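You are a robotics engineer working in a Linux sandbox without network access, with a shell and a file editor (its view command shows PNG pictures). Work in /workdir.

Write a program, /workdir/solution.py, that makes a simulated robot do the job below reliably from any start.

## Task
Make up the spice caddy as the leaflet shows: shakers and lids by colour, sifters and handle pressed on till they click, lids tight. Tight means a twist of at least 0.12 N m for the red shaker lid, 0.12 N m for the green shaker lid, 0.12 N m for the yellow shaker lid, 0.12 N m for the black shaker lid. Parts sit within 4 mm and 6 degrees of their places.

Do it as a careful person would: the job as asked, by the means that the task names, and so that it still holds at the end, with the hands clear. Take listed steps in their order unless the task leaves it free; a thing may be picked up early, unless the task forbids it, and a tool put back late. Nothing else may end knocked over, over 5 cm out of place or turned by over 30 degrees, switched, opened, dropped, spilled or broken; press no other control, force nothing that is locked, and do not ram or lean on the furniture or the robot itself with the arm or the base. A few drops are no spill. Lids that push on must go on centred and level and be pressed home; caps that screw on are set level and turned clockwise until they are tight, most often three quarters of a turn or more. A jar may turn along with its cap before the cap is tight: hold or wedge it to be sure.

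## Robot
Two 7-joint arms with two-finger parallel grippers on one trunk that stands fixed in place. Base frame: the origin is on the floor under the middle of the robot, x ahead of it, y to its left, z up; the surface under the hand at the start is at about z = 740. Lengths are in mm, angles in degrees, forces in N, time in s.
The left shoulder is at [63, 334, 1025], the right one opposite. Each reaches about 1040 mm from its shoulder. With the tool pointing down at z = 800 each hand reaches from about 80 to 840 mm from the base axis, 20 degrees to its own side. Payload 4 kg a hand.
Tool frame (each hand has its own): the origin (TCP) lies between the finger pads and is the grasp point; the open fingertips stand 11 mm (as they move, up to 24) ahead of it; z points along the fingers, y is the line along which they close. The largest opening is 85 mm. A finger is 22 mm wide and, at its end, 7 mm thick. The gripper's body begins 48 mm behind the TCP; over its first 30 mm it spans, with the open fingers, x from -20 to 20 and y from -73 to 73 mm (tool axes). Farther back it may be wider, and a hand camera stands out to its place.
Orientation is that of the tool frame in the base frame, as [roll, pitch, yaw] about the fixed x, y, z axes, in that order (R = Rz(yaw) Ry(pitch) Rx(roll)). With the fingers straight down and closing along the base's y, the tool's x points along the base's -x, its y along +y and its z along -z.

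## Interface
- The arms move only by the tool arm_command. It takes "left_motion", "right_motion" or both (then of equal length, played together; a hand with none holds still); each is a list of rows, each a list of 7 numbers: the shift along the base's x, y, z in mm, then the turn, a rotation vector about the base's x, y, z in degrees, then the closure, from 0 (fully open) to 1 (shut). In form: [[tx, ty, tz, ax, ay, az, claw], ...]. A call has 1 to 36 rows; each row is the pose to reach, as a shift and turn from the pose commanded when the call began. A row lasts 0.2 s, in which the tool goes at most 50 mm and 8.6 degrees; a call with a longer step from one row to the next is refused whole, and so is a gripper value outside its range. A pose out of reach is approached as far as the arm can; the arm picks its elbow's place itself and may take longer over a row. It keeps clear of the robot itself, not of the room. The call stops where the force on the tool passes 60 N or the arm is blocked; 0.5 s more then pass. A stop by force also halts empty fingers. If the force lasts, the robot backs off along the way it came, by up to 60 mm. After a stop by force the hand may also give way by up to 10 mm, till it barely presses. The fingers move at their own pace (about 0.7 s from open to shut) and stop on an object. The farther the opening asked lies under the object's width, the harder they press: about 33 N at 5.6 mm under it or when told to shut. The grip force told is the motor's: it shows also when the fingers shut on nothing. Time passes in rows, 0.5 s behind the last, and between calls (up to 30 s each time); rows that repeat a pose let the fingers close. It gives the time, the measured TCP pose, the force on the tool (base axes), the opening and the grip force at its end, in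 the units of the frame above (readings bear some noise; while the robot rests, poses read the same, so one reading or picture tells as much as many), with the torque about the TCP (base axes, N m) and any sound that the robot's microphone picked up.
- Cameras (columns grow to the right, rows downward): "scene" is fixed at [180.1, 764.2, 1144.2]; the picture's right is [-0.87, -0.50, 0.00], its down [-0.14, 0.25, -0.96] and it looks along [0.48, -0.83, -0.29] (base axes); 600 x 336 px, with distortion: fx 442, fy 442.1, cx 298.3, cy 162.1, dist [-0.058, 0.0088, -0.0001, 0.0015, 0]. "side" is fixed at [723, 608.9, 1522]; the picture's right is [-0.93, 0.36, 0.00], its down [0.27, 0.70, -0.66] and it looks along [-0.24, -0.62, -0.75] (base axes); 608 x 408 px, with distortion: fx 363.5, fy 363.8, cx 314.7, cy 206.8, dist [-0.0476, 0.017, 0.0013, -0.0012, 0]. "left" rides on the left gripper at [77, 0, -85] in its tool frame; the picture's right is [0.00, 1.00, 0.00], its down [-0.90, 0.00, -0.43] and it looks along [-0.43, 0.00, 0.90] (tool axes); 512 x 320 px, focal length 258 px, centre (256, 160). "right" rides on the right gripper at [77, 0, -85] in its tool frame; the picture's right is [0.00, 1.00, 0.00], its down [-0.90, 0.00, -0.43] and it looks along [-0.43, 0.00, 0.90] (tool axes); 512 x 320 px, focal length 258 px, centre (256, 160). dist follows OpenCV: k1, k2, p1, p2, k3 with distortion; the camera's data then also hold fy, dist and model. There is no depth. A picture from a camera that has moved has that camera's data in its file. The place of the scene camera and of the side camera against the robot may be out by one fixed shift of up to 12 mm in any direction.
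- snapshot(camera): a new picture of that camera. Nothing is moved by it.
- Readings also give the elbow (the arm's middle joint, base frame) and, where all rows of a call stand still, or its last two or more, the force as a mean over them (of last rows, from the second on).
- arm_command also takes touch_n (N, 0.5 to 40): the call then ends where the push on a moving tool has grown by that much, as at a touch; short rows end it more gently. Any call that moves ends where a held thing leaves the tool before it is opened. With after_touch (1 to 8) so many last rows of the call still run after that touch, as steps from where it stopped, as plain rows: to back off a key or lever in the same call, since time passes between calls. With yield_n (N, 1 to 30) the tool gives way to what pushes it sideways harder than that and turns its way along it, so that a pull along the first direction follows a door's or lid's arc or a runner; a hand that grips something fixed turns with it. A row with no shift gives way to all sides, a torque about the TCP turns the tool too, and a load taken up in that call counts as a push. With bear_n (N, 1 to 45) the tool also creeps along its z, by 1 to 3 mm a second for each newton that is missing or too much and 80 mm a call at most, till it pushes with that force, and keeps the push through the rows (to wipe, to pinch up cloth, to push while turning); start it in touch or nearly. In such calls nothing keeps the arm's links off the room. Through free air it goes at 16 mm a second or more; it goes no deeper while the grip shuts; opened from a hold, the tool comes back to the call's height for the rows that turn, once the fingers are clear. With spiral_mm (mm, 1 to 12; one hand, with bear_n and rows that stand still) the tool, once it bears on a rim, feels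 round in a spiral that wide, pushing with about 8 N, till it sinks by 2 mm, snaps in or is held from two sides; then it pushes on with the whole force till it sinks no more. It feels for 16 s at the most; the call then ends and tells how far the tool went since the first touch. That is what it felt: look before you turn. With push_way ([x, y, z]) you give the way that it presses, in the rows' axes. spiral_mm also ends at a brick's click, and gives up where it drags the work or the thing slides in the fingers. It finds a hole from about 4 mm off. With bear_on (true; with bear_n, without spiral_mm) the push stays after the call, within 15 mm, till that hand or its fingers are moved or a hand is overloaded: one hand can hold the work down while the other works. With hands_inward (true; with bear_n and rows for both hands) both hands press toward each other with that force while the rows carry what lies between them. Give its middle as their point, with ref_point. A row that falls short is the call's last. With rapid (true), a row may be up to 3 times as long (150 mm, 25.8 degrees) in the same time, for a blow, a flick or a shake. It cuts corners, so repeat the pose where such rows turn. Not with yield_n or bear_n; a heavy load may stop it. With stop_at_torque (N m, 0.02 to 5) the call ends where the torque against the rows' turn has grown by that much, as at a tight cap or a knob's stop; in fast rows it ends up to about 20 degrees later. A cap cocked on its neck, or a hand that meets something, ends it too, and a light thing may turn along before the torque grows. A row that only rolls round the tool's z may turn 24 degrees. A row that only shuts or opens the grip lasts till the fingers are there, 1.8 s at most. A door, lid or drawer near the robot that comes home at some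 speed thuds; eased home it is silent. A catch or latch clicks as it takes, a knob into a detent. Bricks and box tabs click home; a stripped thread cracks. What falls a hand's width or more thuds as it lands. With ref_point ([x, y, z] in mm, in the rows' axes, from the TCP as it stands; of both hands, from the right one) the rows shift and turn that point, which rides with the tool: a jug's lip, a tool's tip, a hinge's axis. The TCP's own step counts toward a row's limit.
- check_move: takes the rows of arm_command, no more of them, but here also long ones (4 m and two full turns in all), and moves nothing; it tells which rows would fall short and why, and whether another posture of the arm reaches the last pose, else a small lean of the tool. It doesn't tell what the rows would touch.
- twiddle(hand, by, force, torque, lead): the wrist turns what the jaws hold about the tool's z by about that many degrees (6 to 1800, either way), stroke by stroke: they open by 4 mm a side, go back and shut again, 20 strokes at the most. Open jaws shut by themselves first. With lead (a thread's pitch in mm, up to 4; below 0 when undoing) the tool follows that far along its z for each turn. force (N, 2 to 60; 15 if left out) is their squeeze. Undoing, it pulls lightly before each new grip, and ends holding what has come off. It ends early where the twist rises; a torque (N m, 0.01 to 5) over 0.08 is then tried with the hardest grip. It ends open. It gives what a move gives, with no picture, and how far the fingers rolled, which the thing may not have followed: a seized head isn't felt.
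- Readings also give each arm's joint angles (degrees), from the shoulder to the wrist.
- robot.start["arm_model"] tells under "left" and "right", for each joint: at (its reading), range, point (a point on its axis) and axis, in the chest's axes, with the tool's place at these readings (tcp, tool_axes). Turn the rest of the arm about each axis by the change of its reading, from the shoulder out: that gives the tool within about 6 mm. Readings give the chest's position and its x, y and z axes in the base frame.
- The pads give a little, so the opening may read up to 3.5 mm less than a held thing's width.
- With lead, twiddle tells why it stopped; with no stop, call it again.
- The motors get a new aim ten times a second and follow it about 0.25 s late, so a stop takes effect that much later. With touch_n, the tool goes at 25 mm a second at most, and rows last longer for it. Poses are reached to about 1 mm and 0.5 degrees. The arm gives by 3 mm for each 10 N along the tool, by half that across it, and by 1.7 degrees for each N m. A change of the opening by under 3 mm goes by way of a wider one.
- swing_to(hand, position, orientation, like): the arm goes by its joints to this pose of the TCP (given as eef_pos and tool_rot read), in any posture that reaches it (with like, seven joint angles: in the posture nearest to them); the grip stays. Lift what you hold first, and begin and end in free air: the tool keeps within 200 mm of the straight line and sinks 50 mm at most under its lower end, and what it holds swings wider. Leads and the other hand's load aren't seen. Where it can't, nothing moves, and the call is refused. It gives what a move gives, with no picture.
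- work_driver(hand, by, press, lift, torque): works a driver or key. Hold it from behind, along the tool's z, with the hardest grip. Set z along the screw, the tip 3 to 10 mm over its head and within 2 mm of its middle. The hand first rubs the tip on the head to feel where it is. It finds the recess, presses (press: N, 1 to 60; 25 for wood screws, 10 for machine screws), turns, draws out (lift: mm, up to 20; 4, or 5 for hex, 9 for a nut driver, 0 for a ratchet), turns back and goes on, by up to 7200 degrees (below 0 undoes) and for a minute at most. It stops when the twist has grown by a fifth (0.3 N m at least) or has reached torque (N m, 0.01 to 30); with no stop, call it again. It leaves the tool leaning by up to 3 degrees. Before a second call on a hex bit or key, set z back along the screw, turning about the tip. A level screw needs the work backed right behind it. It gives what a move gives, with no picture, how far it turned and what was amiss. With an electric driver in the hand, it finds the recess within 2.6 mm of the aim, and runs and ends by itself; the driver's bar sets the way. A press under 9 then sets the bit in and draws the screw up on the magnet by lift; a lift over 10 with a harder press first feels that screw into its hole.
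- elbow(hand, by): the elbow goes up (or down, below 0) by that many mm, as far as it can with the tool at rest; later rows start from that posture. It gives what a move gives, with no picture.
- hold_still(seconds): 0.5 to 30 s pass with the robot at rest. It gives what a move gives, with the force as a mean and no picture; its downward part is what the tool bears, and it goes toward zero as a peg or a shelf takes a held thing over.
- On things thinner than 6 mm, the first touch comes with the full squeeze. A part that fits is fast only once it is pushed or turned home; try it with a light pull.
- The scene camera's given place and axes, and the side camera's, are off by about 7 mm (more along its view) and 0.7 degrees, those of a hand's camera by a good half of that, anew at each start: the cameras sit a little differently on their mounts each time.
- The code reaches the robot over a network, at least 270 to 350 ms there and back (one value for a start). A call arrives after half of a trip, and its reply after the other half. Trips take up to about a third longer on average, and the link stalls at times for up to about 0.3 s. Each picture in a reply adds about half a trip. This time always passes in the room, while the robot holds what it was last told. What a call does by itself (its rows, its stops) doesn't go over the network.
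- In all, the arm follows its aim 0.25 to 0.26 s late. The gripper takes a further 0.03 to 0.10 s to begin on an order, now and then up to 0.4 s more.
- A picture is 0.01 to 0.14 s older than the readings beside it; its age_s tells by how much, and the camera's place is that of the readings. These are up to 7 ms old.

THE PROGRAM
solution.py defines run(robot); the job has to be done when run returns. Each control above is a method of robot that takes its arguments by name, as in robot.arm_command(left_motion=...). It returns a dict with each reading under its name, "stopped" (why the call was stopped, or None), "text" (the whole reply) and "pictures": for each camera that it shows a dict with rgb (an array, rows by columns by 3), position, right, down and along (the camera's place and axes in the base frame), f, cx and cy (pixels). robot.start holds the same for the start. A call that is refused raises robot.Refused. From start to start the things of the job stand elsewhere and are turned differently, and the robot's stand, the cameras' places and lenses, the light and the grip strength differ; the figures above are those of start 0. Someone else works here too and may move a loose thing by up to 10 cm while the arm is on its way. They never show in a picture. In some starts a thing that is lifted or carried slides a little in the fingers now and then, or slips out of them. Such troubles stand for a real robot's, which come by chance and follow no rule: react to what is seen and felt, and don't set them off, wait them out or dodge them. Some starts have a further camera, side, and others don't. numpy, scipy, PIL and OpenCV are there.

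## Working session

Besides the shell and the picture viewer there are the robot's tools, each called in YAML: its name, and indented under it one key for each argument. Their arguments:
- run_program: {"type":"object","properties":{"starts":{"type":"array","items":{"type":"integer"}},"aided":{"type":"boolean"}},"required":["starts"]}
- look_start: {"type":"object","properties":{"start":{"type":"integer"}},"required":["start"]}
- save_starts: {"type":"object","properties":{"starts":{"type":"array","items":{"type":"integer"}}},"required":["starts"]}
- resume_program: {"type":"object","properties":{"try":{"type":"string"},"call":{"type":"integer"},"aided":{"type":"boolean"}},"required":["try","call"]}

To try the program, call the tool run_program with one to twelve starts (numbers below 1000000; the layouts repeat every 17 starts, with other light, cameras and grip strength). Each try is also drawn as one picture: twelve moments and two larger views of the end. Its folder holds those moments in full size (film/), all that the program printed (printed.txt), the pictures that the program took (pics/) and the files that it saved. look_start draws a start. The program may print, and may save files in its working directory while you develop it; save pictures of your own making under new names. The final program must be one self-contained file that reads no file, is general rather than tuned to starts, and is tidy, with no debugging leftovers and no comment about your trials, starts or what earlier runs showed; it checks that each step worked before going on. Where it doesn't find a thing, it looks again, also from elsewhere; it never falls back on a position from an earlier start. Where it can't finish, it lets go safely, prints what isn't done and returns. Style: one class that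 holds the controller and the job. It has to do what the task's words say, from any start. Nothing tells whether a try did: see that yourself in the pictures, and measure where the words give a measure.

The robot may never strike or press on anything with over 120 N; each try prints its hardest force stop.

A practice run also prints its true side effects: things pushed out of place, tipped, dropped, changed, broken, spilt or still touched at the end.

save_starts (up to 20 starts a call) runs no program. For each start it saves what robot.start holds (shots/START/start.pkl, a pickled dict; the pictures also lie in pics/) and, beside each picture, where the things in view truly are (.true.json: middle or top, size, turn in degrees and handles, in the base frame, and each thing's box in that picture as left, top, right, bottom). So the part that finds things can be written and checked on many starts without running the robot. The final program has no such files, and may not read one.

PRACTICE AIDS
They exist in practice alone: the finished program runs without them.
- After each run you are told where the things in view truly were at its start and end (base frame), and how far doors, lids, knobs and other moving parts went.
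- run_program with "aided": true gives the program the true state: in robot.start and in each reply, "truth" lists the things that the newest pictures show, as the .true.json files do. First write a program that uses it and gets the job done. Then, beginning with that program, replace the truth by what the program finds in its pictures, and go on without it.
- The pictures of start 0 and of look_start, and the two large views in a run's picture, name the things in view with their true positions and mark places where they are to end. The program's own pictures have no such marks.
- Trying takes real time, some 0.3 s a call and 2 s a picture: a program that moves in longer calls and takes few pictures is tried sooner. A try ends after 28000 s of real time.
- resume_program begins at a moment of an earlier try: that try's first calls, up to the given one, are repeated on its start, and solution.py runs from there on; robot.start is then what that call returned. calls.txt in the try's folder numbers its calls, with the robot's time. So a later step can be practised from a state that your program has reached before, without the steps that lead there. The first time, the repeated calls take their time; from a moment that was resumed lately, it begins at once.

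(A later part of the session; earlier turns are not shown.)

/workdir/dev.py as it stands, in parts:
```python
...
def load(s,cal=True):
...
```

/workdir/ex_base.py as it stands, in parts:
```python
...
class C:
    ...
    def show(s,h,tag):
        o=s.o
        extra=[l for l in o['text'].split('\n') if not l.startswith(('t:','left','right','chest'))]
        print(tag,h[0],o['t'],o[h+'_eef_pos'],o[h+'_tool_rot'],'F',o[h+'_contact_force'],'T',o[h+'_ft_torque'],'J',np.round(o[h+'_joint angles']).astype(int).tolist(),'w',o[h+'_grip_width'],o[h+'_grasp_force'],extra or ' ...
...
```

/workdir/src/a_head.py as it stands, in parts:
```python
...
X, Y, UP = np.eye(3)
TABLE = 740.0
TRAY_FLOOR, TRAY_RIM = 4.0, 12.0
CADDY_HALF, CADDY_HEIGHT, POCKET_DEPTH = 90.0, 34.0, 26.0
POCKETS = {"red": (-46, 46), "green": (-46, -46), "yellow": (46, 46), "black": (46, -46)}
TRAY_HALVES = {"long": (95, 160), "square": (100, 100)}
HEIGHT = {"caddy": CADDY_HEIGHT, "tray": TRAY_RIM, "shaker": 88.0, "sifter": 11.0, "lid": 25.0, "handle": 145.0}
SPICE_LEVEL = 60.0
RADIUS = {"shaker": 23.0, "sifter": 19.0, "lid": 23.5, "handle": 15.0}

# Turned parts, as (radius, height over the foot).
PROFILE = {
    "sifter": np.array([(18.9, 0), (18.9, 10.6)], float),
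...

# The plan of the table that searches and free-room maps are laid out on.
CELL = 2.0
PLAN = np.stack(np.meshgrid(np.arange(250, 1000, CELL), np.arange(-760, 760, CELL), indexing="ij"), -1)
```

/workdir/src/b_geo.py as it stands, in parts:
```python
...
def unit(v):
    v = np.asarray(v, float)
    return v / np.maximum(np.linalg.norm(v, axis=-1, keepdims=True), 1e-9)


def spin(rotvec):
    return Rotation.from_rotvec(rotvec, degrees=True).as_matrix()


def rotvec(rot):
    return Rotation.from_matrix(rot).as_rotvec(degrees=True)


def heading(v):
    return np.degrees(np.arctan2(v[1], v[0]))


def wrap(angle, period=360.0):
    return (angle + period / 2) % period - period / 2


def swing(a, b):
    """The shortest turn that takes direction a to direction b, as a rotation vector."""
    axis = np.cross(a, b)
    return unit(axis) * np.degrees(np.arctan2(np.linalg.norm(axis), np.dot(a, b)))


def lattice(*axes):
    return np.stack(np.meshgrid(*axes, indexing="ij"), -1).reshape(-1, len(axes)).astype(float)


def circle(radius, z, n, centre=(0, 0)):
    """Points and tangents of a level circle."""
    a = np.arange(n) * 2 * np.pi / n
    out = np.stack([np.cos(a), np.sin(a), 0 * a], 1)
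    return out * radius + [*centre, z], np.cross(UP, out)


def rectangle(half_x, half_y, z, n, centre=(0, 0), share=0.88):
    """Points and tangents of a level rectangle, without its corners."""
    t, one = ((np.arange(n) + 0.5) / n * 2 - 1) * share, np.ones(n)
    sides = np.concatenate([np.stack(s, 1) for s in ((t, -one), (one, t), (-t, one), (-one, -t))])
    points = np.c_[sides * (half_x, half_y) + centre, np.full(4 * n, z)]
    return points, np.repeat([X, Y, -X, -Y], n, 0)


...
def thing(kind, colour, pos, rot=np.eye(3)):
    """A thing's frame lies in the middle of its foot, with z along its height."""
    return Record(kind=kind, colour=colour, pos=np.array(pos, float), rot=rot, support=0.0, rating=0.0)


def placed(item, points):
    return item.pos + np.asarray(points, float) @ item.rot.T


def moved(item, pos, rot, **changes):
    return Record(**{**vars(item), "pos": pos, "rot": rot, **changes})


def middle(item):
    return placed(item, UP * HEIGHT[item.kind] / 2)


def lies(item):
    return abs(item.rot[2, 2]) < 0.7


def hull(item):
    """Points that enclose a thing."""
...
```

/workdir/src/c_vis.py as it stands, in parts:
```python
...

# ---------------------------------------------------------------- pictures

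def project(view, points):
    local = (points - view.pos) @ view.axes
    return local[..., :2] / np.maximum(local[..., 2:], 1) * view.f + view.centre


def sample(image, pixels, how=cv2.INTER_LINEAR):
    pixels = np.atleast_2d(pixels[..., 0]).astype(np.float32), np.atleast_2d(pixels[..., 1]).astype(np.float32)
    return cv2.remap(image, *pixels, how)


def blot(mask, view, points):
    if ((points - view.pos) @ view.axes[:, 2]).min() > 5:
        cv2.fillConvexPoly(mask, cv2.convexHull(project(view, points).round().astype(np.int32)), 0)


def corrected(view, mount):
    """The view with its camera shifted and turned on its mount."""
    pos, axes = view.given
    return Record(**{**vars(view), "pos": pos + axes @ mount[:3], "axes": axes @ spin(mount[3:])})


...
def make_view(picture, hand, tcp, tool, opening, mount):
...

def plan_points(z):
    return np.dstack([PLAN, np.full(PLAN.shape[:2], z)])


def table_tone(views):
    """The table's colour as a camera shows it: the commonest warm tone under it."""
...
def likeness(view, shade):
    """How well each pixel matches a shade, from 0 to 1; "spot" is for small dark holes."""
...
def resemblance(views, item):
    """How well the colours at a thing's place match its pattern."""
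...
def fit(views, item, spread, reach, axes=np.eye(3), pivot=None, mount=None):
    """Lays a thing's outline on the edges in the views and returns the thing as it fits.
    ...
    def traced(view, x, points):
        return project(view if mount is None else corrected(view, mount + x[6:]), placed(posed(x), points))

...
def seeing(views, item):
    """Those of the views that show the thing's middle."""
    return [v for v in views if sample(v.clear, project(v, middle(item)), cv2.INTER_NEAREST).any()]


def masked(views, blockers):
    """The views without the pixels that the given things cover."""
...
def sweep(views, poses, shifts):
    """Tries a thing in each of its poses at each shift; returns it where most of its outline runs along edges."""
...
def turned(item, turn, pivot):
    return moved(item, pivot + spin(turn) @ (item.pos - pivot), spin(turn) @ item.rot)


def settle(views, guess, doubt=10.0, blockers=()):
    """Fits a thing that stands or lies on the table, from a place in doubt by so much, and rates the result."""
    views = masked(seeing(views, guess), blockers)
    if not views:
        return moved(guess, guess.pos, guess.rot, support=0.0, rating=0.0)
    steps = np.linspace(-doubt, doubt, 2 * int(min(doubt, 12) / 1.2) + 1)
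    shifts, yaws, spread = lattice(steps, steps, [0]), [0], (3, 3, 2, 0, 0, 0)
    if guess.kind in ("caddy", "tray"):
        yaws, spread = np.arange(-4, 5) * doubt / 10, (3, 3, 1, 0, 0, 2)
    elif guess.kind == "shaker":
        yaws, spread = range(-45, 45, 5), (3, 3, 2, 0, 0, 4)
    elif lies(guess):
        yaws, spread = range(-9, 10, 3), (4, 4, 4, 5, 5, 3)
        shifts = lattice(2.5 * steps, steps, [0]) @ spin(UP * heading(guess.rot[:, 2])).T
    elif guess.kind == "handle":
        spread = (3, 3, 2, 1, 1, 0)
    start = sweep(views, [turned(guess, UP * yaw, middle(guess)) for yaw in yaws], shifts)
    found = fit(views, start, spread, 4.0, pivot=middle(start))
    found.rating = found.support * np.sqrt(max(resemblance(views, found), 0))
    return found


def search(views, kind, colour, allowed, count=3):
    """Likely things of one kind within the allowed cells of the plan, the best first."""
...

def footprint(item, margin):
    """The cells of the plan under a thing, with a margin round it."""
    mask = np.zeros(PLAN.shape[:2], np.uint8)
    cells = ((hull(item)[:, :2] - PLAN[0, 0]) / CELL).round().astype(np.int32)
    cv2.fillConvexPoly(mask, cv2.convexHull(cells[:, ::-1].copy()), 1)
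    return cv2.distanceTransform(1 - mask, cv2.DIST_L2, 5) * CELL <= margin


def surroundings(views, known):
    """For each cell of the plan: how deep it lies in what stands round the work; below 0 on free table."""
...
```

```bash
cd /workdir && cat > t6.py <<'EOF'
from dev import *
for s in (17,18,20,22,25,26):
    d=pickle.load(open(f'data/{s}.pkl','rb')); T=load(s)[1]; c=[t for t in T if t.kind=='caddy'][0]
    for h in ('left','right'):
        o=[s,h]
        for mode in (0,1):
            V=[]
            for p in d['views']:
                if p['hand']==h and p['tag'] in('caddy','survey'):
                    if mode: p=dict(p,position=p['tcp']+p['rot']@[77,0,-85])
                    V.append(make_view(p,h,p['tcp'],p['rot'],p['opening'],np.zeros(6)))
            V=seeing(V,c); f=fit(V,c,(10,10,0,0,0,5),12,mount=np.zeros(6)); V=[corrected(v,f.mount) for v in V]
            e=np.array([fit([v],f,(3,3,3,0,0,2),3).pos-f.pos for v in V])
            o+=['|',f.support.round(2),(f.pos-c.pos)[:2].round(1),e.std(0).round(2)]
        print(*o)
EOF
python3 t6.py
```

```text
17 left | 0.9 [ 0.7 -0.8] [0.13 0.03 0.34] | 0.89 [0.2 0.2] [0.06 0.14 0.28]
17 right | 0.94 [-1.  -0.4] [0.08 0.07 0.22] | 0.89 [-0.  -0.1] [0.1  0.29 0.15]
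18 left | 0.85 [-0.1  0.8] [0.04 0.05 0.2 ] | 0.84 [0.7 0.3] [0.12 0.12 0.32]
18 right | 0.86 [1.3 1.3] [0.07 0.06 0.23] | 0.8 [0.6 0.4] [0.07 0.21 0.23]
20 left | 0.85 [0.6 1.1] [0.28 0.04 0.41] | 0.82 [-0.   0.3] [0.24 0.16 0.47]
20 right | 0.88 [ 0.8 -0.5] [0.15 0.08 0.28] | 0.87 [0.2 0.3] [0.08 0.17 0.3 ]
22 left | 0.95 [0.5 1.1] [0.09 0.07 0.24] | 0.9 [-0.   0.3] [0.23 0.27 0.47]
22 right | 0.95 [ 0.8 -0.6] [0.04 0.05 0.2 ] | 0.93 [0.1 0.2] [0.18 0.18 0.41]
25 left | 0.94 [-0.7  0. ] [0.14 0.11 0.11] | 0.91 [0.1 0.1] [0.13 0.36 0.3 ]
25 right | 0.85 [0.1 1. ] [0.08 0.1  0.18] | 0.82 [-0.   0.1] [0.06 0.14 0.36]
26 left | 0.94 [-0.9  0.8] [0.11 0.09 0.3 ] | 0.9 [-0.2 -0. ] [0.12 0.16 0.55]
26 right | 0.92 [0.9 0.9] [0.11 0.08 0.2 ] | 0.92 [-0.3  0.2] [0.1  0.07 0.26]
```

```bash
cd /workdir && python3 - <<'EOF'
p='src/c_vis.py'; s=open(p).read()
a=s.index("def corrected("); b=s.index("def plan_points(")
s=s[:a]+'''def mounted(view, mount):
    """The view with its camera at the given place on the hand: a shift and a turn from the nominal one."""
    pos = view.tcp + view.tool @ (CAMERA_PLACE + mount[:3])
    return Record(**{**vars(view), "pos": pos, "axes": view.tool @ spin(mount[3:]) @ CAMERA_AXES})


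def make_view(picture, hand, tcp, tool, opening, mount):
    """A hand camera's picture with its pose, its colours, the run of its edges and a mask against the fingers."""
    image = cv2.GaussianBlur(picture["rgb"].astype(np.float32), (0, 0), 0.7)
    log = np.log(image + 6)
    tones = np.dstack([log[..., 0] - log[..., 1], log[..., 1] - log[..., 2], log.mean(2)])
    gain = 32 / (image.mean(2, keepdims=True) + 30)
    dx, dy = (gain * cv2.Sobel(image, cv2.CV_32F, *order) for order in ((1, 0), (0, 1)))
    grain = np.dstack([(dx * dx - dy * dy).sum(2), 2 * (dx * dy).sum(2)])
    grain /= (dx * dx + dy * dy).sum(2, keepdims=True) + 250
    view = mounted(Record(hand=hand, tcp=tcp, tool=tool, image=image, tones=tones, grain=grain, f=picture["f"],
                          centre=np.array([picture["cx"], picture["cy"]]),
                          clear=np.ones(image.shape[:2], np.uint8)), mount)
    half, tip = opening / 2, tip_lead(opening)
    for side in (-1, 1):
        blot(view.clear, view, tcp + lattice((-13, 13), side * (half + np.r_[-1, 16]), (tip + 2, tip - 40)) @ tool.T)
        blot(view.clear, view, tcp + lattice((-21, 21), side * (half + np.r_[0, 36]), (tip - 34, -45)) @ tool.T)
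    return view


'''+s[b:]
s=s.replace("corrected(view, mount + x[6:])","mounted(view, mount + x[6:])")
s=s.replace('''def settle(views, guess, doubt=10.0, blockers=()):
    """Fits a thing that stands or lies on the table, from a place in doubt by so much, and rates the result."""
    views = masked(seeing(views, guess), blockers)''','''def rated(views, item):
    return moved(item, item.pos, item.rot, rating=item.support * np.sqrt(max(resemblance(views, item), 0)))


def settle(views, guess, doubt=10.0, rise=2.0, blockers=()):
    """Fits and rates a thing at rest whose place is in doubt by so much, and its height by rise."""
    views = masked(seeing(views, guess), blockers)''')
s=s.replace("[0], (3, 3, 2, 0, 0, 0)","[0], (3, 3, rise, 0, 0, 0)").replace("(3, 3, 1, 0, 0, 2)","(3, 3, 0, 0, 0, 2)").replace("(3, 3, 2, 0, 0, 4)","(3, 3, rise, 0, 0, 4)").replace("(3, 3, 2, 1, 1, 0)","(3, 3, rise, 1, 1, 0)")
s=s.replace('''    found = fit(views, start, spread, 4.0, pivot=middle(start))
    found.rating = found.support * np.sqrt(max(resemblance(views, found), 0))
    return found
''','''    return rated(views, fit(views, start, spread, 4.0, pivot=middle(start)))
''')
s=s.replace('''def footprint(''','''def in_hand(view, guess):
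    """Fits and rates a held thing, which may have slid or pivoted between the pads."""
    across, closing, along = view.tool.T
    pinch = view.tcp + along * np.clip((middle(guess) - view.tcp) @ along, 0, 18 if guess.kind in CAPS else 0)
    steps = np.arange(-9, 9.1, 0.75)
    shifts = lattice(steps, [0], steps) @ view.tool.T
    start = sweep([view], [turned(guess, closing * angle, pinch) for angle in range(-12, 13, 3)], shifts)
    fits = [fit([view], pose, (1.5, 0.6, 1.0, 0.2, 1.0, 0.2), 4.0, view.tool, pinch) for pose in (guess, start)]
    return rated([view], fits[fits[1].support > fits[0].support + 0.1])


def footprint(''').replace("    across, closing, along = view.tool.T\n","    _, closing, along = view.tool.T\n").replace("fits[fits[1].support > fits[0].support + 0.1]","fits[int(fits[1].support > fits[0].support + 0.1)]")
open(p,'w').write(s)
p='src/a_head.py'; s=open(p).read()
s=s.replace('''SPICE_LEVEL = 60.0
''','''SPICE_LEVEL = 60.0
CAPS = ("sifter", "lid")
SEAT = {"shaker": 8.0, "sifter": 88.5, "lid": 78.5, "handle": 12.0}  # of a fitted part's foot, over the table
BLOCK_PLACE, BLOCK_HALF, BLOCK_HEIGHT = 115.0, 20.0, 28.0  # the handle's stand on the long tray
''').replace("CADDY_HALF, CADDY_HEIGHT, POCKET_DEPTH = 90.0, 34.0, 26.0","CADDY_HALF, CADDY_HEIGHT = 90.0, 34.0")
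s=s.replace('''# Turned parts''','''SIDE = {"left": 1, "right": -1}
SHOULDER = {hand: np.array([60, 330 * side, 1025.0]) for hand, side in SIDE.items()}
UPPER_ARM, FOREARM, WRIST_TO_TCP = 420.8, 314.5, 309.5
WIDE = 85.0
CAMERA_PLACE = np.array([77.0, 0, -85])
CAMERA_AXES = Rotation.from_euler("zy", (90, -25.4), degrees=True).as_matrix()

# Turned parts''')
open(p,'w').write(s)
EOF
cat > src/d_arm.py <<'EOF'


# ---------------------------------------------------------------- arms and free room

def down(yaw, lean=0.0):
    """The tool pointing down; a lean tips the fingers toward the side that the camera is not on."""
    return spin(UP * yaw) @ spin(Y * -lean) @ np.diag([-1.0, 1, -1])


def posture(hand, pos, rot):
    """With the elbow up: the distance from shoulder to wrist, and the wrist's bend and roll."""
    wrist = pos - WRIST_TO_TCP * rot[:, 2] - SHOULDER[hand]
    distance, line = np.linalg.norm(wrist), unit(wrist)
    along = (UPPER_ARM ** 2 - FOREARM ** 2 + distance ** 2) / (2 * distance)
    elbow = line * along + unit(UP - line * line[2]) * np.sqrt(max(UPPER_ARM ** 2 - along ** 2, 0))
    forearm = unit(wrist - elbow)
    hinge = np.cross(forearm, rot[:, 2]) @ rot
    return distance, np.linalg.norm(swing(forearm, rot[:, 2])), heading((-hinge[1], hinge[0]))


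def reachable(hand, pos, rot, stretch=714.0):
    """Whether the arm takes this pose in comfort, and stays under the shelf over the back of the table."""
    distance, bend, roll = posture(hand, pos, rot)
    wrist = pos - WRIST_TO_TCP * rot[:, 2]
    return 300 < distance < stretch and bend < 108 and abs(roll) < 155 and (wrist[0] < 640 or wrist[2] < 1255)


def within_reach(hand, target, height, rot):
    """A pose that points at the target from so high above it, leaning as much as the reach asks for."""
    for lean in range(0, 46, 3):
        turn = spin(unit(np.cross(target - SHOULDER[hand], UP)) * lean)
        pos = target - turn @ rot[:, 2] * height / abs(turn @ rot[:, 2])[2]
        if reachable(hand, pos, turn @ rot):
            return pos, turn @ rot
    return None


def tip_lead(opening):
    """How far the fingertips stand ahead of the TCP."""
    return 10.6 + 57 * (np.sqrt(1 - ((opening / 2 - 5) / 57) ** 2) - 0.753)


def hand_points(opening):
    """Points on the fingers, the gripper's body and the camera, in the tool frame."""
    half, tip, knuckle = opening / 2, tip_lead(opening), 53 + 0.235 * opening
    pads = [lattice((-11, -4, 4, 11), np.outer((-1, 1), (half, half + 4, half + 8 + back / 6)).ravel(), [tip - back])
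            for back in (0, 7, 15, 26, 38)]
    knuckles = lattice((-18, 0, 18), np.outer((-1, 1), np.linspace(half + 4, knuckle, 5)).ravel(), tip - np.r_[42, 65, 90])
    body = [circle(38 + h / 40, -h, 12)[0] for h in (90, 130, 200, 290)]
    return np.concatenate([*pads, knuckles, *body, lattice((-20, 0, 20), (-20, 0, 20), [-48]),
                           lattice((-55, -40), (-25, 0, 25), (-78, -122)), lattice((62, 81, 100), (-15, 15), (-80, -118)),
                           lattice((50, 80), (-46, -15, 15, 46), (-130, -168))])


def solids(item):
    """A thing as prisms in its own frame: (centre, half sizes, radius of the upright edges)."""
    def drum(radius, low, high):
        return (0, 0, (low + high) / 2), (radius, radius, (high - low) / 2), radius

    if item.kind == "caddy":
        return [((0, 0, CADDY_HEIGHT / 2), (CADDY_HALF, CADDY_HALF, CADDY_HEIGHT / 2), 0)]
    if item.kind == "shaker":
        return [((0, 0, 35), (23, 23, 35), 3), drum(21, 70, HEIGHT["shaker"])]
    if item.kind == "handle":
        return [drum(6, 0, 22), drum(11, 22, 31), drum(8, 31, 112), drum(15, 112, HEIGHT["handle"])]
    if item.kind == "tray":
        (x, y), z = TRAY_HALVES[item.colour], TRAY_RIM / 2
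        rims = [part for s in (-1, 1) for part in (((s * (x - 3), 0, z), (3, y, z), 0), ((0, s * (y - 3), z), (x, 3, z), 0))]
        block = (0, -BLOCK_PLACE, BLOCK_HEIGHT / 2), (BLOCK_HALF, BLOCK_HALF, BLOCK_HEIGHT / 2), 0
        return rims + [block] * (item.colour == "long")
    return [drum(RADIUS[item.kind], 0, HEIGHT[item.kind])]


def gaps(points, items):
    """Each point's distance from the nearest of the things; below 0 inside one."""
    def outside(a, b):
        return np.hypot(np.maximum(a, 0), np.maximum(b, 0)) + np.minimum(np.maximum(a, b), 0)

    least = np.full(points.shape[:-1], 1000.0)
    for item in items:
        local = (points - item.pos) @ item.rot
        for centre, half, radius in solids(item):
            over = abs(local - centre) - half
            least = np.minimum(least, outside(outside(over[..., 0] + radius, over[..., 1] + radius) - radius, over[..., 2]))
    return least


def on_plan(plan, points):
    cells = np.moveaxis((points[..., :2] - PLAN[0, 0]) / CELL, -1, 0)
    return ndimage.map_coordinates(plan, cells, order=1, mode="nearest")
EOF
cat > src/e_job.py <<'EOF'


# ---------------------------------------------------------------- the job

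class CaddyMaker:
    """Drives the two arms and makes up the caddy. A step that goes wrong raises RuntimeError and is tried again."""

    def __init__(self, robot):
        self.robot = robot
        self.state = robot.start
        self.opening = dict.fromkeys(SIDE, WIDE)
        self.mount = {hand: np.zeros(6) for hand in SIDE}
        self.tone = {hand: np.zeros(3, np.float32) for hand in SIDE}
        self.held = dict.fromkeys(SIDE)  # the thing in each hand, in the tool frame
        self.caddy = None
        self.trays = []
        self.loose = []
        self.fitted = []  # (kind, colour of the pocket)
        self.depth = np.full(PLAN.shape[:2], -1000.0)

    # ------------------------------------------------------------ moving

    def pose(self, hand):
        rot = Rotation.from_euler("xyz", self.state[f"{hand}_tool_rot"], degrees=True).as_matrix()
        return np.array(self.state[f"{hand}_eef_pos"], float), rot

    def width(self, hand):
        return self.state[f"{hand}_grip_width"]

    def command(self, hand, steps, **options):
        """Plays rows of (shift, turn) at the hand's present opening; returns why they stopped, if they did."""
        closure = 1 - self.opening[hand] / WIDE
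        rows = [[*map(float, shift), *map(float, turn), closure] for shift, turn in steps]
        self.state = self.robot.arm_command(**{f"{hand}_motion": rows}, **options)
        return self.state["stopped"]

    def grip(self, hand, opening):
        self.opening[hand] = float(opening)
        self.command(hand, [(np.zeros(3), np.zeros(3))] * 2)

    def move(self, hand, pos, rot=None, pace=40.0, touch=None):
        """Goes straight to a pose, by pace mm a row. With touch, returns whether that force ended the move."""
        start, now = self.pose(hand)
        rot = now if rot is None else rot
        tilt = swing(now[:, 2], rot[:, 2])
        roll = heading(((spin(tilt) @ now).T @ rot)[:, 0])
        roll += 360 * round((posture(hand, pos, rot)[2] - posture(hand, start, now)[2] - roll) / 360)
        count = int(max(np.linalg.norm(pos - start) / pace, np.hypot(roll, np.linalg.norm(tilt)) / 8)) + 1
        speeds = np.ones(count) if touch else np.convolve(np.ones(count), np.ones(3))
        shares = np.r_[0, np.cumsum(speeds) / speeds.sum(), 1, 1]
        turns = [spin(tilt * share) @ spin(now[:, 2] * roll * share) for share in shares]
        for first in range(0, len(shares) - 1, 36):
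            steps = [((pos - start) * (shares[i] - shares[first]), rotvec(turns[i] @ turns[first].T))
                     for i in range(first + 1, min(first + 37, len(shares)))]
            stopped = self.command(hand, steps, **({"touch_n": touch} if touch else {}))
            if stopped and touch and "as was asked" in stopped:
                return True
            if stopped:
                raise RuntimeError(f"the {hand} hand was stopped: {stopped}")
        if np.linalg.norm(self.pose(hand)[0] - pos) > 12:
            raise RuntimeError(f"the {hand} hand fell short of its aim")
        return False

    def hold_on(self, hand, pos, rot, within=0.4):
        """Corrects the pose until it reads right."""
        for _ in range(5):
            here, now = self.pose(hand)
            if np.linalg.norm((pos - here) * (1, 1, 0.4)) < within and np.linalg.norm(rotvec(rot @ now.T)) < within:
                return
            self.move(hand, pos, rot)

    def lower(self, hand, pos, rot=None, pace=5.0):
        """Goes down through what should be free air."""
        if self.move(hand, pos, rot, pace, touch=6):
            raise RuntimeError(f"the {hand} hand met something on its way down")

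    def rise(self, hand, height, pace=15.0):
        self.move(hand, self.pose(hand)[0] + UP * height, pace=pace)

    def travel(self, hand, pos, rot, opening=None):
        """Goes to a pose by way of the lowest level that clears everything."""
        start, now = self.pose(hand)
        load = self.held[hand]
        points = hand_points(self.width(hand)) if load is None else np.r_[hand_points(self.width(hand)), hull(load)]
        shares = np.linspace(0, 1, int(np.linalg.norm(pos - start) / 15) + 2)[:, None]
        hub = np.concatenate([circle(r, 0, 12)[0] for r in np.linspace(0, 1, 4)])
        if np.linalg.norm(rotvec(rot @ now.T)) > 20:  # whichever way it turns, the hand stays within these discs
            layers = [(np.hypot(*p[:, :2].T).max(), p[:, 2].min()) for r in (now, rot) for turned_ in [points @ r.T]
                      for p in (turned_[turned_[:, 2] < top] for top in (10, 60, 300)) if len(p)]
            points = np.concatenate([hub * radius + UP * z for radius, z in layers])
        else:
            points = np.r_[points @ now.T, points @ rot.T]
        level = max(start[2], pos[2])
        while level < 1000 and self.room(((start + shares * (pos - start)) * (1, 1, 0) + UP * level)[:, None] + points) < 8:
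            level += 8
        if level > start[2] + 3:
            self.move(hand, *self.raised(hand, start, now, level))
        if opening is not None:
            self.opening[hand] = float(opening)
        self.move(hand, *self.raised(hand, pos, rot, level))
        if level > pos[2] + 30:
            self.move(hand, pos + UP * 25, rot)
        if level > pos[2]:
            self.lower(hand, pos, rot)

    def raised(self, hand, pos, rot, level):
        """The pose lifted to a level, and drawn toward the shoulder if the arm needs that."""
        pos = np.array([*pos[:2], level])
        for _ in range(20):
            if posture(hand, pos, rot)[0] < 722:
                break
            pos += 3 * unit((SHOULDER[hand] - pos) * (1, 1, 0))
        return pos, rot

    def unfold(self, hand):
        side = SIDE[hand]
        self.state = self.robot.swing_to(hand=hand, position=[430, 320 * side, 980], orientation=[180, 0, -90 * side],
                                         like=[0, 20, 0, 100, 0, 60, 90])

    def park(self, hand):
        self.travel(hand, np.array([400, 480 if hand == "left" else -340, 980.0]), down(90 * SIDE[hand]))

    # ------------------------------------------------------------ what stands where

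    def seat(self, kind, colour=None):
        """A part as it sits in the finished caddy."""
        xy = (0, 0) if kind == "handle" else POCKETS[colour]
        return thing(kind, colour, placed(self.caddy, (*xy, SEAT[kind])), self.caddy.rot)

    def parts(self):
        return [self.seat(*part) for part in self.fitted]

    def things(self, but=None):
        built = [self.caddy] + self.parts() if self.caddy else []
        return [item for item in built + self.trays + self.loose if item is not but]

    def room(self, points, but=None):
        """The least distance of the points from the things and from what stands round the table."""
        depth = on_plan(self.depth, points)
        over = (points[..., 2] - TABLE - 100 - 2 * np.maximum(depth, 0)) / 2
        near = [item for item in self.things(but) if np.linalg.norm(points - item.pos, axis=-1).min() < 230]
        return min(gaps(points, near).min(), np.maximum(-depth, over).min())

    def floor(self, pos):
        """The height of what a thing at this place stands on."""
        on_tray = any((abs((pos - tray.pos) @ tray.rot)[:2] < TRAY_HALVES[tray.colour]).all() for tray in self.trays)
        return TABLE + TRAY_FLOOR * on_tray

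    def grounded(self, item):
        if item.kind == "handle":
            return item
        return moved(item, np.array([*item.pos[:2], self.floor(item.pos)]), item.rot)

    def replace(self, old, new):
        self.loose = [item for item in self.loose if item is not old] + [new] * (new is not None)
        return new

    # ------------------------------------------------------------ looking

    def look(self, hand):
        picture = self.robot.snapshot(camera=hand)["pictures"][hand]
        view = make_view(picture, hand, *self.pose(hand), self.width(hand), self.mount[hand])
        view.tones -= self.tone[hand]
        return view

    def look_from(self, hand, target, height, yaws):
        """Pictures of a place from above, with the hand turned to each of those yaws that it can take."""
        views = []
        for yaw in yaws:
            pose = within_reach(hand, np.array([*target[:2], TABLE + 30]), height, down(yaw * SIDE[hand]))
            if pose:
                self.travel(hand, *pose, opening=WIDE if self.held[hand] is None else None)
                views.append(self.look(hand))
        return views

    def scan(self, hand):
        """Pictures of the hand's half of the table."""
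        side, views = SIDE[hand], []
        stops = [(40, 0), (200, 0), (360, 0), (500, 0)] if hand == "left" else [(40, 0), (190, 0), (340, 0), (350, 22)]
        for y, lean in stops:
            self.travel(hand, np.array([600, y * side, 980.0]), down(90 * side, lean), opening=WIDE)
            views.append(self.look(hand))
        return views

    def calibrate(self, hand, views):
        """Finds the camera's true place on the hand from views of the caddy; returns the views put right."""
        for yaw, height in ((50, 155), (120, 100), (190, 125), (260, 100)):
            views = views + self.look_from(hand, self.caddy.pos, height, [yaw])
        guess = self.caddy
        for reach in (14.0, 4.0):
            guess = fit(seeing(views, guess), guess, (10, 10, 0, 0, 0, 5), reach, mount=self.mount[hand])
            self.mount[hand] = guess.mount
        if guess.support < 0.6:
            raise RuntimeError(f"the {hand} camera does not agree with the caddy's outline")
        self.caddy = guess
        return [mounted(view, self.mount[hand]) for view in views]

    def survey(self):
        """Finds the caddy, the trays, the free table and all the parts."""
        views = {}
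        for hand in SIDE:
            views[hand] = self.scan(hand)
            tone = table_tone(views[hand])
            self.tone[hand] += tone
            for view in views[hand]:
                view.tones -= tone
            self.park(hand)
        everywhere = np.ones(PLAN.shape[:2], bool)
        found = [item for hand in SIDE for item in search(views[hand], "caddy", None, everywhere, 2)]
        if not found:
            raise RuntimeError("the caddy is not to be seen")
        self.caddy = max(found, key=lambda item: item.rating)
        for hand in SIDE:
            views[hand] = self.calibrate(hand, views[hand])
            self.park(hand)
        views = views["left"] + views["right"]
        self.trays = []
        for shape in TRAY_HALVES:
            free = ~np.any([footprint(item, 40) for item in [self.caddy] + self.trays], 0)
            self.trays += [tray for tray in search(views, "tray", shape, free, 2)[:1] if tray.rating > 0.35]
        self.depth = surroundings(views, [self.caddy] + self.trays)
        self.loose = []
        for kind, colour in [(kind, colour) for kind in ("shaker", "lid") for colour in POCKETS] + [("sifter", None)] * 4:
            self.replace(None, self.spot(views, kind, colour))
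        for i, tray in enumerate(self.trays):
            if tray.colour == "long":
                self.trays[i] = tray = with_block(views, tray)
                views += self.look_from("right", placed(tray, -Y * BLOCK_PLACE), 180, (70, 130))
        self.replace(None, self.spot(views, "handle", None))
        self.park("right")

    def spot(self, views, kind, colour, but=None):
        """The best match for a loose thing in the views, apart from the things already known; or None."""
        allowed = (self.depth < 0) & ~footprint(self.caddy, 5)
        others = [item for item in self.loose if item is not but and (item.kind == kind or kind == "handle")
                  and (kind in ("sifter", "handle"))]
        for item in others:
            allowed &= ~footprint(item, 2)
        found = search(views, kind, colour, allowed)
        return self.grounded(found[0]) if found and found[0].rating > BELIEF[kind] else None

    def find_again(self, hand, kind, colour, last=None):
        """Looks round the place where a thing was last, then over the whole table."""
        views = [] if last is None else self.look_from(hand, middle(last), 180, (70, 130))
        found = self.spot(views, kind, colour, but=last) if views else None
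        if found is None:
            found = self.spot(views + self.scan(hand), kind, colour, but=last)
        if found is None:
            other = "left" if hand == "right" else "right"
            self.park(hand)
            found = self.spot(self.scan(other), kind, colour, but=last)
            self.park(other)
        self.replace(last, found)
        if found is None:
            raise RuntimeError(f"the {colour or 'loose'} {kind} is not to be seen")
        return found

    def track_caddy(self, hand, views):
        """Brings the caddy's pose up to date from the views, looking again from above if it has gone."""
        carried = [self.carried(hand)] if self.held[hand] else []
        found = settle(views, self.caddy, 4.0, blockers=self.parts() + carried)
        if found.support < 0.6:
            views = self.look_from(hand, self.caddy.pos, 190, (70, 130))
            carried = [self.carried(hand)] if self.held[hand] else []
            guesses = search(views, "caddy", None, self.depth < 0, 2)
            if not guesses:
                raise RuntimeError("the caddy is not to be seen")
            self.caddy = guesses[0]
            found = settle(views, self.caddy, 4.0, blockers=self.parts() + carried)
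        self.caddy = found

    def carried(self, hand):
        tcp, tool = self.pose(hand)
        return moved(self.held[hand], tcp + tool @ self.held[hand].pos, tool @ self.held[hand].rot)

    def note_held(self, hand, item):
        tcp, tool = self.pose(hand)
        self.held[hand] = moved(item, (item.pos - tcp) @ tool, tool.T @ item.rot)

    def check_held(self, hand):
        """Takes a picture, measures how the held thing sits in the fingers and returns the picture."""
        view = self.look(hand)
        found = in_hand(view, self.carried(hand))
        if self.width(hand) < 8:
            raise RuntimeError(f"the {found.kind} is no longer in the {hand} hand")
        if found.support > 0.35:
            self.note_held(hand, found)
        return view

    # ------------------------------------------------------------ taking and setting down

    def grasp_choices(self, item):
        """Ways to take a thing, as (point to pinch, tool's turn, openings, width, cost)."""
        leans = (0, -8, 8, -16, 16, -24, 24, -32, 32)
        if item.kind == "shaker":
            return [(placed(item, UP * 61), down(heading(item.rot[:, 0]) + yaw, lean), (54, 58, 64), abs(lean) / 4 + 4 * (lean != 0))
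                    for yaw in range(0, 360, 90) for lean in leans]
        if lies(item):
            return [(placed(item, UP * along) + (6 - tip_lead(16)) * rot[:, 2], rot, (26, 32, 40), abs(lean) / 6 + abs(along - 65) / 15)
                    for along in range(45, 96, 5) for yaw in (0, 180) for lean in leans[:7]
                    for rot in [down(heading(item.rot[:, 2]) + yaw, lean)]]
        heights, openings = {"sifter": ([25], (45, 50)), "lid": ((29, 33), (54, 60)), "handle": ([137], (42, 50))}[item.kind]
        return [(placed(item, UP * (heights[0] - 18)) + UP * (z - heights[0] + 11 * np.sin(np.radians(abs(lean)))) - 18 * rot[:, 2],
                 rot, openings, abs(lean) / 4 + 4 * (lean != 0) + (z - heights[0]) / 2)
                for z in heights for yaw in range(0, 360, 15) for lean in leans for rot in [down(yaw, lean)]]

    def plan_grasp(self, hand, item):
        """The grasp with the most room round the fingers, with little lean and the wrist at ease."""
        plans = []
        for pos, rot, openings, cost in sorted(self.grasp_choices(item), key=lambda choice: choice[3]):
            if plans and cost > 16 - max(plan.worth for plan in plans):
                break
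            if reachable(hand, pos, rot, 720) and reachable(hand, pos + UP * 30, rot, 724):
                for opening in openings:
                    points = pos + hand_points(opening) @ rot.T + UP * np.r_[0, 20, 45][:, None, None]
                    room = self.room(points)
                    worth = 2 * min(room, 8) + 3 * min(room - 2, 0) - cost - (posture(hand, pos, rot)[2] / 110) ** 4
                    plans.append(Record(pos=pos, rot=rot, opening=opening, room=room, worth=worth))
        if not plans:
            raise RuntimeError(f"the {item.kind} is out of reach")
        return max(plans, key=lambda plan: plan.worth)

    def take(self, hand, item):
        """Grasps a loose thing and lifts it a little; looks on the way whether it is still there."""
        for _ in range(5):
            plan = self.plan_grasp(hand, item)
            top = max(hull(other)[:, 2].max() for other in self.loose if np.linalg.norm(other.pos - item.pos) < 60)
            hover = UP * (top + 14 + tip_lead(plan.opening) - plan.pos[2])
            self.travel(hand, *self.raised(hand, plan.pos, plan.rot, (plan.pos + hover)[2]), opening=plan.opening)
            views = [self.look(hand)]
            seen = settle(views, item, 5.0, rise=0.3)
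            if seen.rating < BELIEF[item.kind]:
                item = self.find_again(hand, item.kind, item.colour, item)
                continue
            item = self.replace(item, seen)
            plan, before = self.plan_grasp(hand, item), plan
            if np.linalg.norm(rotvec(plan.rot @ before.rot.T)) > 12:
                self.travel(hand, *self.raised(hand, plan.pos, plan.rot, (plan.pos + hover)[2]))
            self.opening[hand] = float(plan.opening)
            if self.descend_on(hand, item, plan):
                break
            item = self.find_again(hand, item.kind, item.colour, item)
        else:
            raise RuntimeError(f"the fingers do not get round the {item.kind}")
        self.note_held(hand, item)
        self.replace(item, None)
        held = self.held[hand]
        held.pos[1] -= middle(held)[1]
        if item.kind == "shaker":
            held.rot = spin(UP * -wrap(heading(held.rot[:, 0]), 90)) @ held.rot
        self.move(hand, *self.raised(hand, *self.pose(hand), self.pose(hand)[0][2] + 28), pace=8)
        self.check_held(hand)

    def descend_on(self, hand, item, plan):
        """Lowers the open fingers round a thing and shuts them; returns whether they hold it."""
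        top = hull(item)[:, 2].max()
        above = plan.pos + UP * (top + 4 + tip_lead(plan.opening) - plan.pos[2])
        self.move(hand, *self.raised(hand, above, plan.rot, above[2]))
        self.hold_on(hand, *self.raised(hand, above, plan.rot, above[2]), within=0.8)
        met = self.move(hand, plan.pos, plan.rot, pace=2.5, touch=4)
        if not met or self.pose(hand)[0][2] < plan.pos[2] + 2:
            self.hold_on(hand, plan.pos, plan.rot, within=0.7)
            seen = settle([self.look(hand)], item, 4.0, rise=0.3)
            if seen.rating > BELIEF[item.kind] * 0.6 and np.linalg.norm(middle(seen) - middle(item)) < 5:
                self.grip(hand, 0)
                if abs(self.width(hand) - (16 if lies(item) else 2 * RADIUS[item.kind])) < 3.5:
                    return True
                self.grip(hand, plan.opening)
        self.move(hand, *self.raised(hand, self.pose(hand)[0], plan.rot, above[2] + 15), pace=15)
        return False

    def release(self, hand, opening, rise=45.0):
        """Opens the fingers and draws them up; returns the thing as it was left."""
        item = self.carried(hand)
        self.grip(hand, opening)
        self.held[hand] = None
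        self.move(hand, *self.raised(hand, *self.pose(hand), self.pose(hand)[0][2] + rise), pace=12)
        return item

    def holding_pose(self, hand, foot, yaw):
        """The tool's pose, at about this yaw, that stands the held thing upright at foot."""
        held = self.held[hand]
        rot = spin(swing(down(yaw) @ held.rot[:, 2], UP)) @ down(yaw)
        if held.kind == "shaker":
            rot = spin(UP * -wrap(heading(rot @ held.rot[:, 0]) - yaw, 90)) @ rot
        return foot - rot @ held.pos, rot

    def set_down(self, hand):
        """Stands the held thing on free table where the hand reaches it with the tool upright."""
        here, now = self.pose(hand)
        places = lattice(np.arange(380, 700, 20), np.arange(-500, 560, 20), [TABLE])
        room = np.minimum(gaps(places + UP * 6, self.things()), -on_plan(self.depth, places))
        worth = np.minimum(room, 90) - 0.08 * np.linalg.norm(places - here, axis=1)
        yaw = heading(now[:, 1]) - 90
        for foot in places[np.argsort(-worth)]:
            pos, rot = self.holding_pose(hand, foot, yaw)
            if self.floor(foot) == TABLE and reachable(hand, pos, rot) and reachable(hand, pos + UP * 80, down(90 * SIDE[hand]), 690):
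                break
        self.travel(hand, pos + UP * 12, rot)
        self.check_held(hand)
        pos, rot = self.holding_pose(hand, foot, yaw)
        self.move(hand, pos + UP * 10, rot)
        self.move(hand, pos - UP * 8, rot, pace=1, touch=3)
        item = self.release(hand, self.width(hand) + 14, rise=50)
        return self.replace(None, self.grounded(moved(item, item.pos, spin(swing(item.rot[:, 2], UP)) @ item.rot)))

    def fetch(self, hand, kind, colour=None):
        """Brings a thing into the hand with the tool along its axis; one taken at a slant is set down and taken anew."""
        known = [item for item in self.loose if (item.kind, item.colour) == (kind, colour)]
        known = known or [self.find_again(hand, kind, colour)]
        self.take(hand, max(known, key=lambda item: self.plan_grasp(hand, item).worth))
        if kind != "handle" and abs(self.held[hand].rot[2, 2]) < np.cos(np.radians(5)):
            self.take(hand, self.set_down(hand))

    # ------------------------------------------------------------ the steps

    def bring_caddy_near(self):
        """Slides the empty caddy, held by the wall between two pockets, to where both hands reach all of it."""
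        hand = "left" if self.caddy.pos[1] > 0 else "right"
        self.track_caddy(hand, self.look_from(hand, self.caddy.pos, 130, [90]))
        route = self.caddy_route()
        if route is None:
            return self.park(hand)
        grasps = [(placed(self.caddy, spin(UP * wall) @ X * 46 + UP * 40), down(heading(self.caddy.rot[:, 0]) + wall + flip, lean), lean)
                  for wall in range(0, 360, 90) for flip in (0, 180) for lean in (0, -10, 10, -20, 20)]
        grasps = [g for g in grasps if all(reachable(hand, g[0] + shift + UP * z, g[1]) for shift in [0 * UP, *route] for z in (0, 50))]
        if not grasps:
            raise RuntimeError("the caddy is out of reach")
        pos, rot, _ = min(grasps, key=lambda g: abs(g[2]) + g[0][0] / 10 + abs(posture(hand, *g[:2])[2]) / 30)
        self.travel(hand, pos + UP * 45, rot, opening=66)
        before = self.caddy
        self.track_caddy(hand, [self.look(hand)])
        if np.linalg.norm(self.caddy.pos - before.pos) > 4:
            raise RuntimeError("the caddy has moved")
        self.lower(hand, pos, rot, pace=3)
        self.grip(hand, 0)
        if abs(self.width(hand) - 44) > 4:
            raise RuntimeError("the fingers missed the caddy's wall")
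        for shift in route:
            self.move(hand, pos + shift, rot, pace=12)
        self.caddy = moved(self.caddy, self.caddy.pos + route[-1], self.caddy.rot)
        self.grip(hand, 66)
        self.rise(hand, 50)
        self.track_caddy(hand, self.look_from(hand, self.caddy.pos, 130, [90]))
        self.park(hand)

    def caddy_route(self):
        """Two shifts that lead the caddy past everything to a roomy place near the robot; None if it may stay."""
        others = self.trays + self.loose
        free = np.minimum(ndimage.distance_transform_edt(~np.any([footprint(o, 0) for o in others], 0)) * CELL, -self.depth)
        rim = rectangle(CADDY_HALF, CADDY_HALF, 0, 19, share=19 / 18)[0] @ self.caddy.rot.T

        def room(shifts):
            return on_plan(free, self.caddy.pos + shifts[..., None, :] + rim).min(-1)

        shifts = lattice(np.arange(-330, 101, 10), np.arange(-200, 201, 10), [0])
        goals = self.caddy.pos + shifts
        stretch = np.max([np.hypot(*(goals - shoulder)[:, :2].T) for shoulder in SHOULDER.values()], 0)
        worth = (np.minimum(room(shifts), 45) - np.maximum(stretch - 590, 0) - 0.3 * np.maximum(450 - goals[:, 0], 0)
                 - 0.03 * np.linalg.norm(shifts, axis=1) - 5 * shifts.any(1))
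        needed = min(room(np.zeros(3)) - 2, 8)
        along = np.linspace(0, 1, 30)[:, None, None]
        for shift in shifts[np.argsort(-worth)]:
            if not shift.any():
                return None
            corners = np.r_[[shift / 2], lattice(np.linspace(shift[0], 0, 6), np.arange(-60, 61, 10), [0])]
            least = np.minimum(room(along * corners), room(corners + along * (shift - corners))).min(0)
            if least.max() > needed:
                return [corners[np.minimum(least, 25).argmax()], shift]
        return None

    def bring_over(self, hand, kind, colour, gap):
        """Carries the held part to gap above its seat, lines it up by sight, and returns its pose when seated."""
        def aim(yaw):
            seat = self.seat(kind, colour)
            return self.holding_pose(hand, seat.pos, heading(seat.rot[:, 0]) + yaw)

        def worth(yaw):
            pos, rot = aim(yaw)
            inward = unit(self.caddy.pos - pos)[:2] @ rot[:2, 0]
            room = self.room(pos + hand_points(self.width(hand) + 10) @ rot.T + UP * gap, but=self.caddy)
            return min(room, 6) + 3 * inward - (posture(hand, pos, rot)[2] / 100) ** 4 - 100 * (not reachable(hand, pos + UP * gap, rot, 722))

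        yaw = max(range(0, 360, 90 if kind == "shaker" else 15), key=worth)
        for _ in range(4):
            pos, rot = aim(yaw)
            self.travel(hand, pos + UP * (gap + 10), rot)
            self.track_caddy(hand, [self.check_held(hand)])
            if np.linalg.norm(aim(yaw)[0] - self.pose(hand)[0] + UP * (gap + 10)) < 8:
                break
        else:
            raise RuntimeError("the caddy does not keep still")
        pos, rot = aim(yaw)
        self.lower(hand, pos + UP * gap, rot, pace=2)
        self.hold_on(hand, pos + UP * gap, rot, within=0.3)
        return pos, rot

    def check_seated(self, hand, kind, colour):
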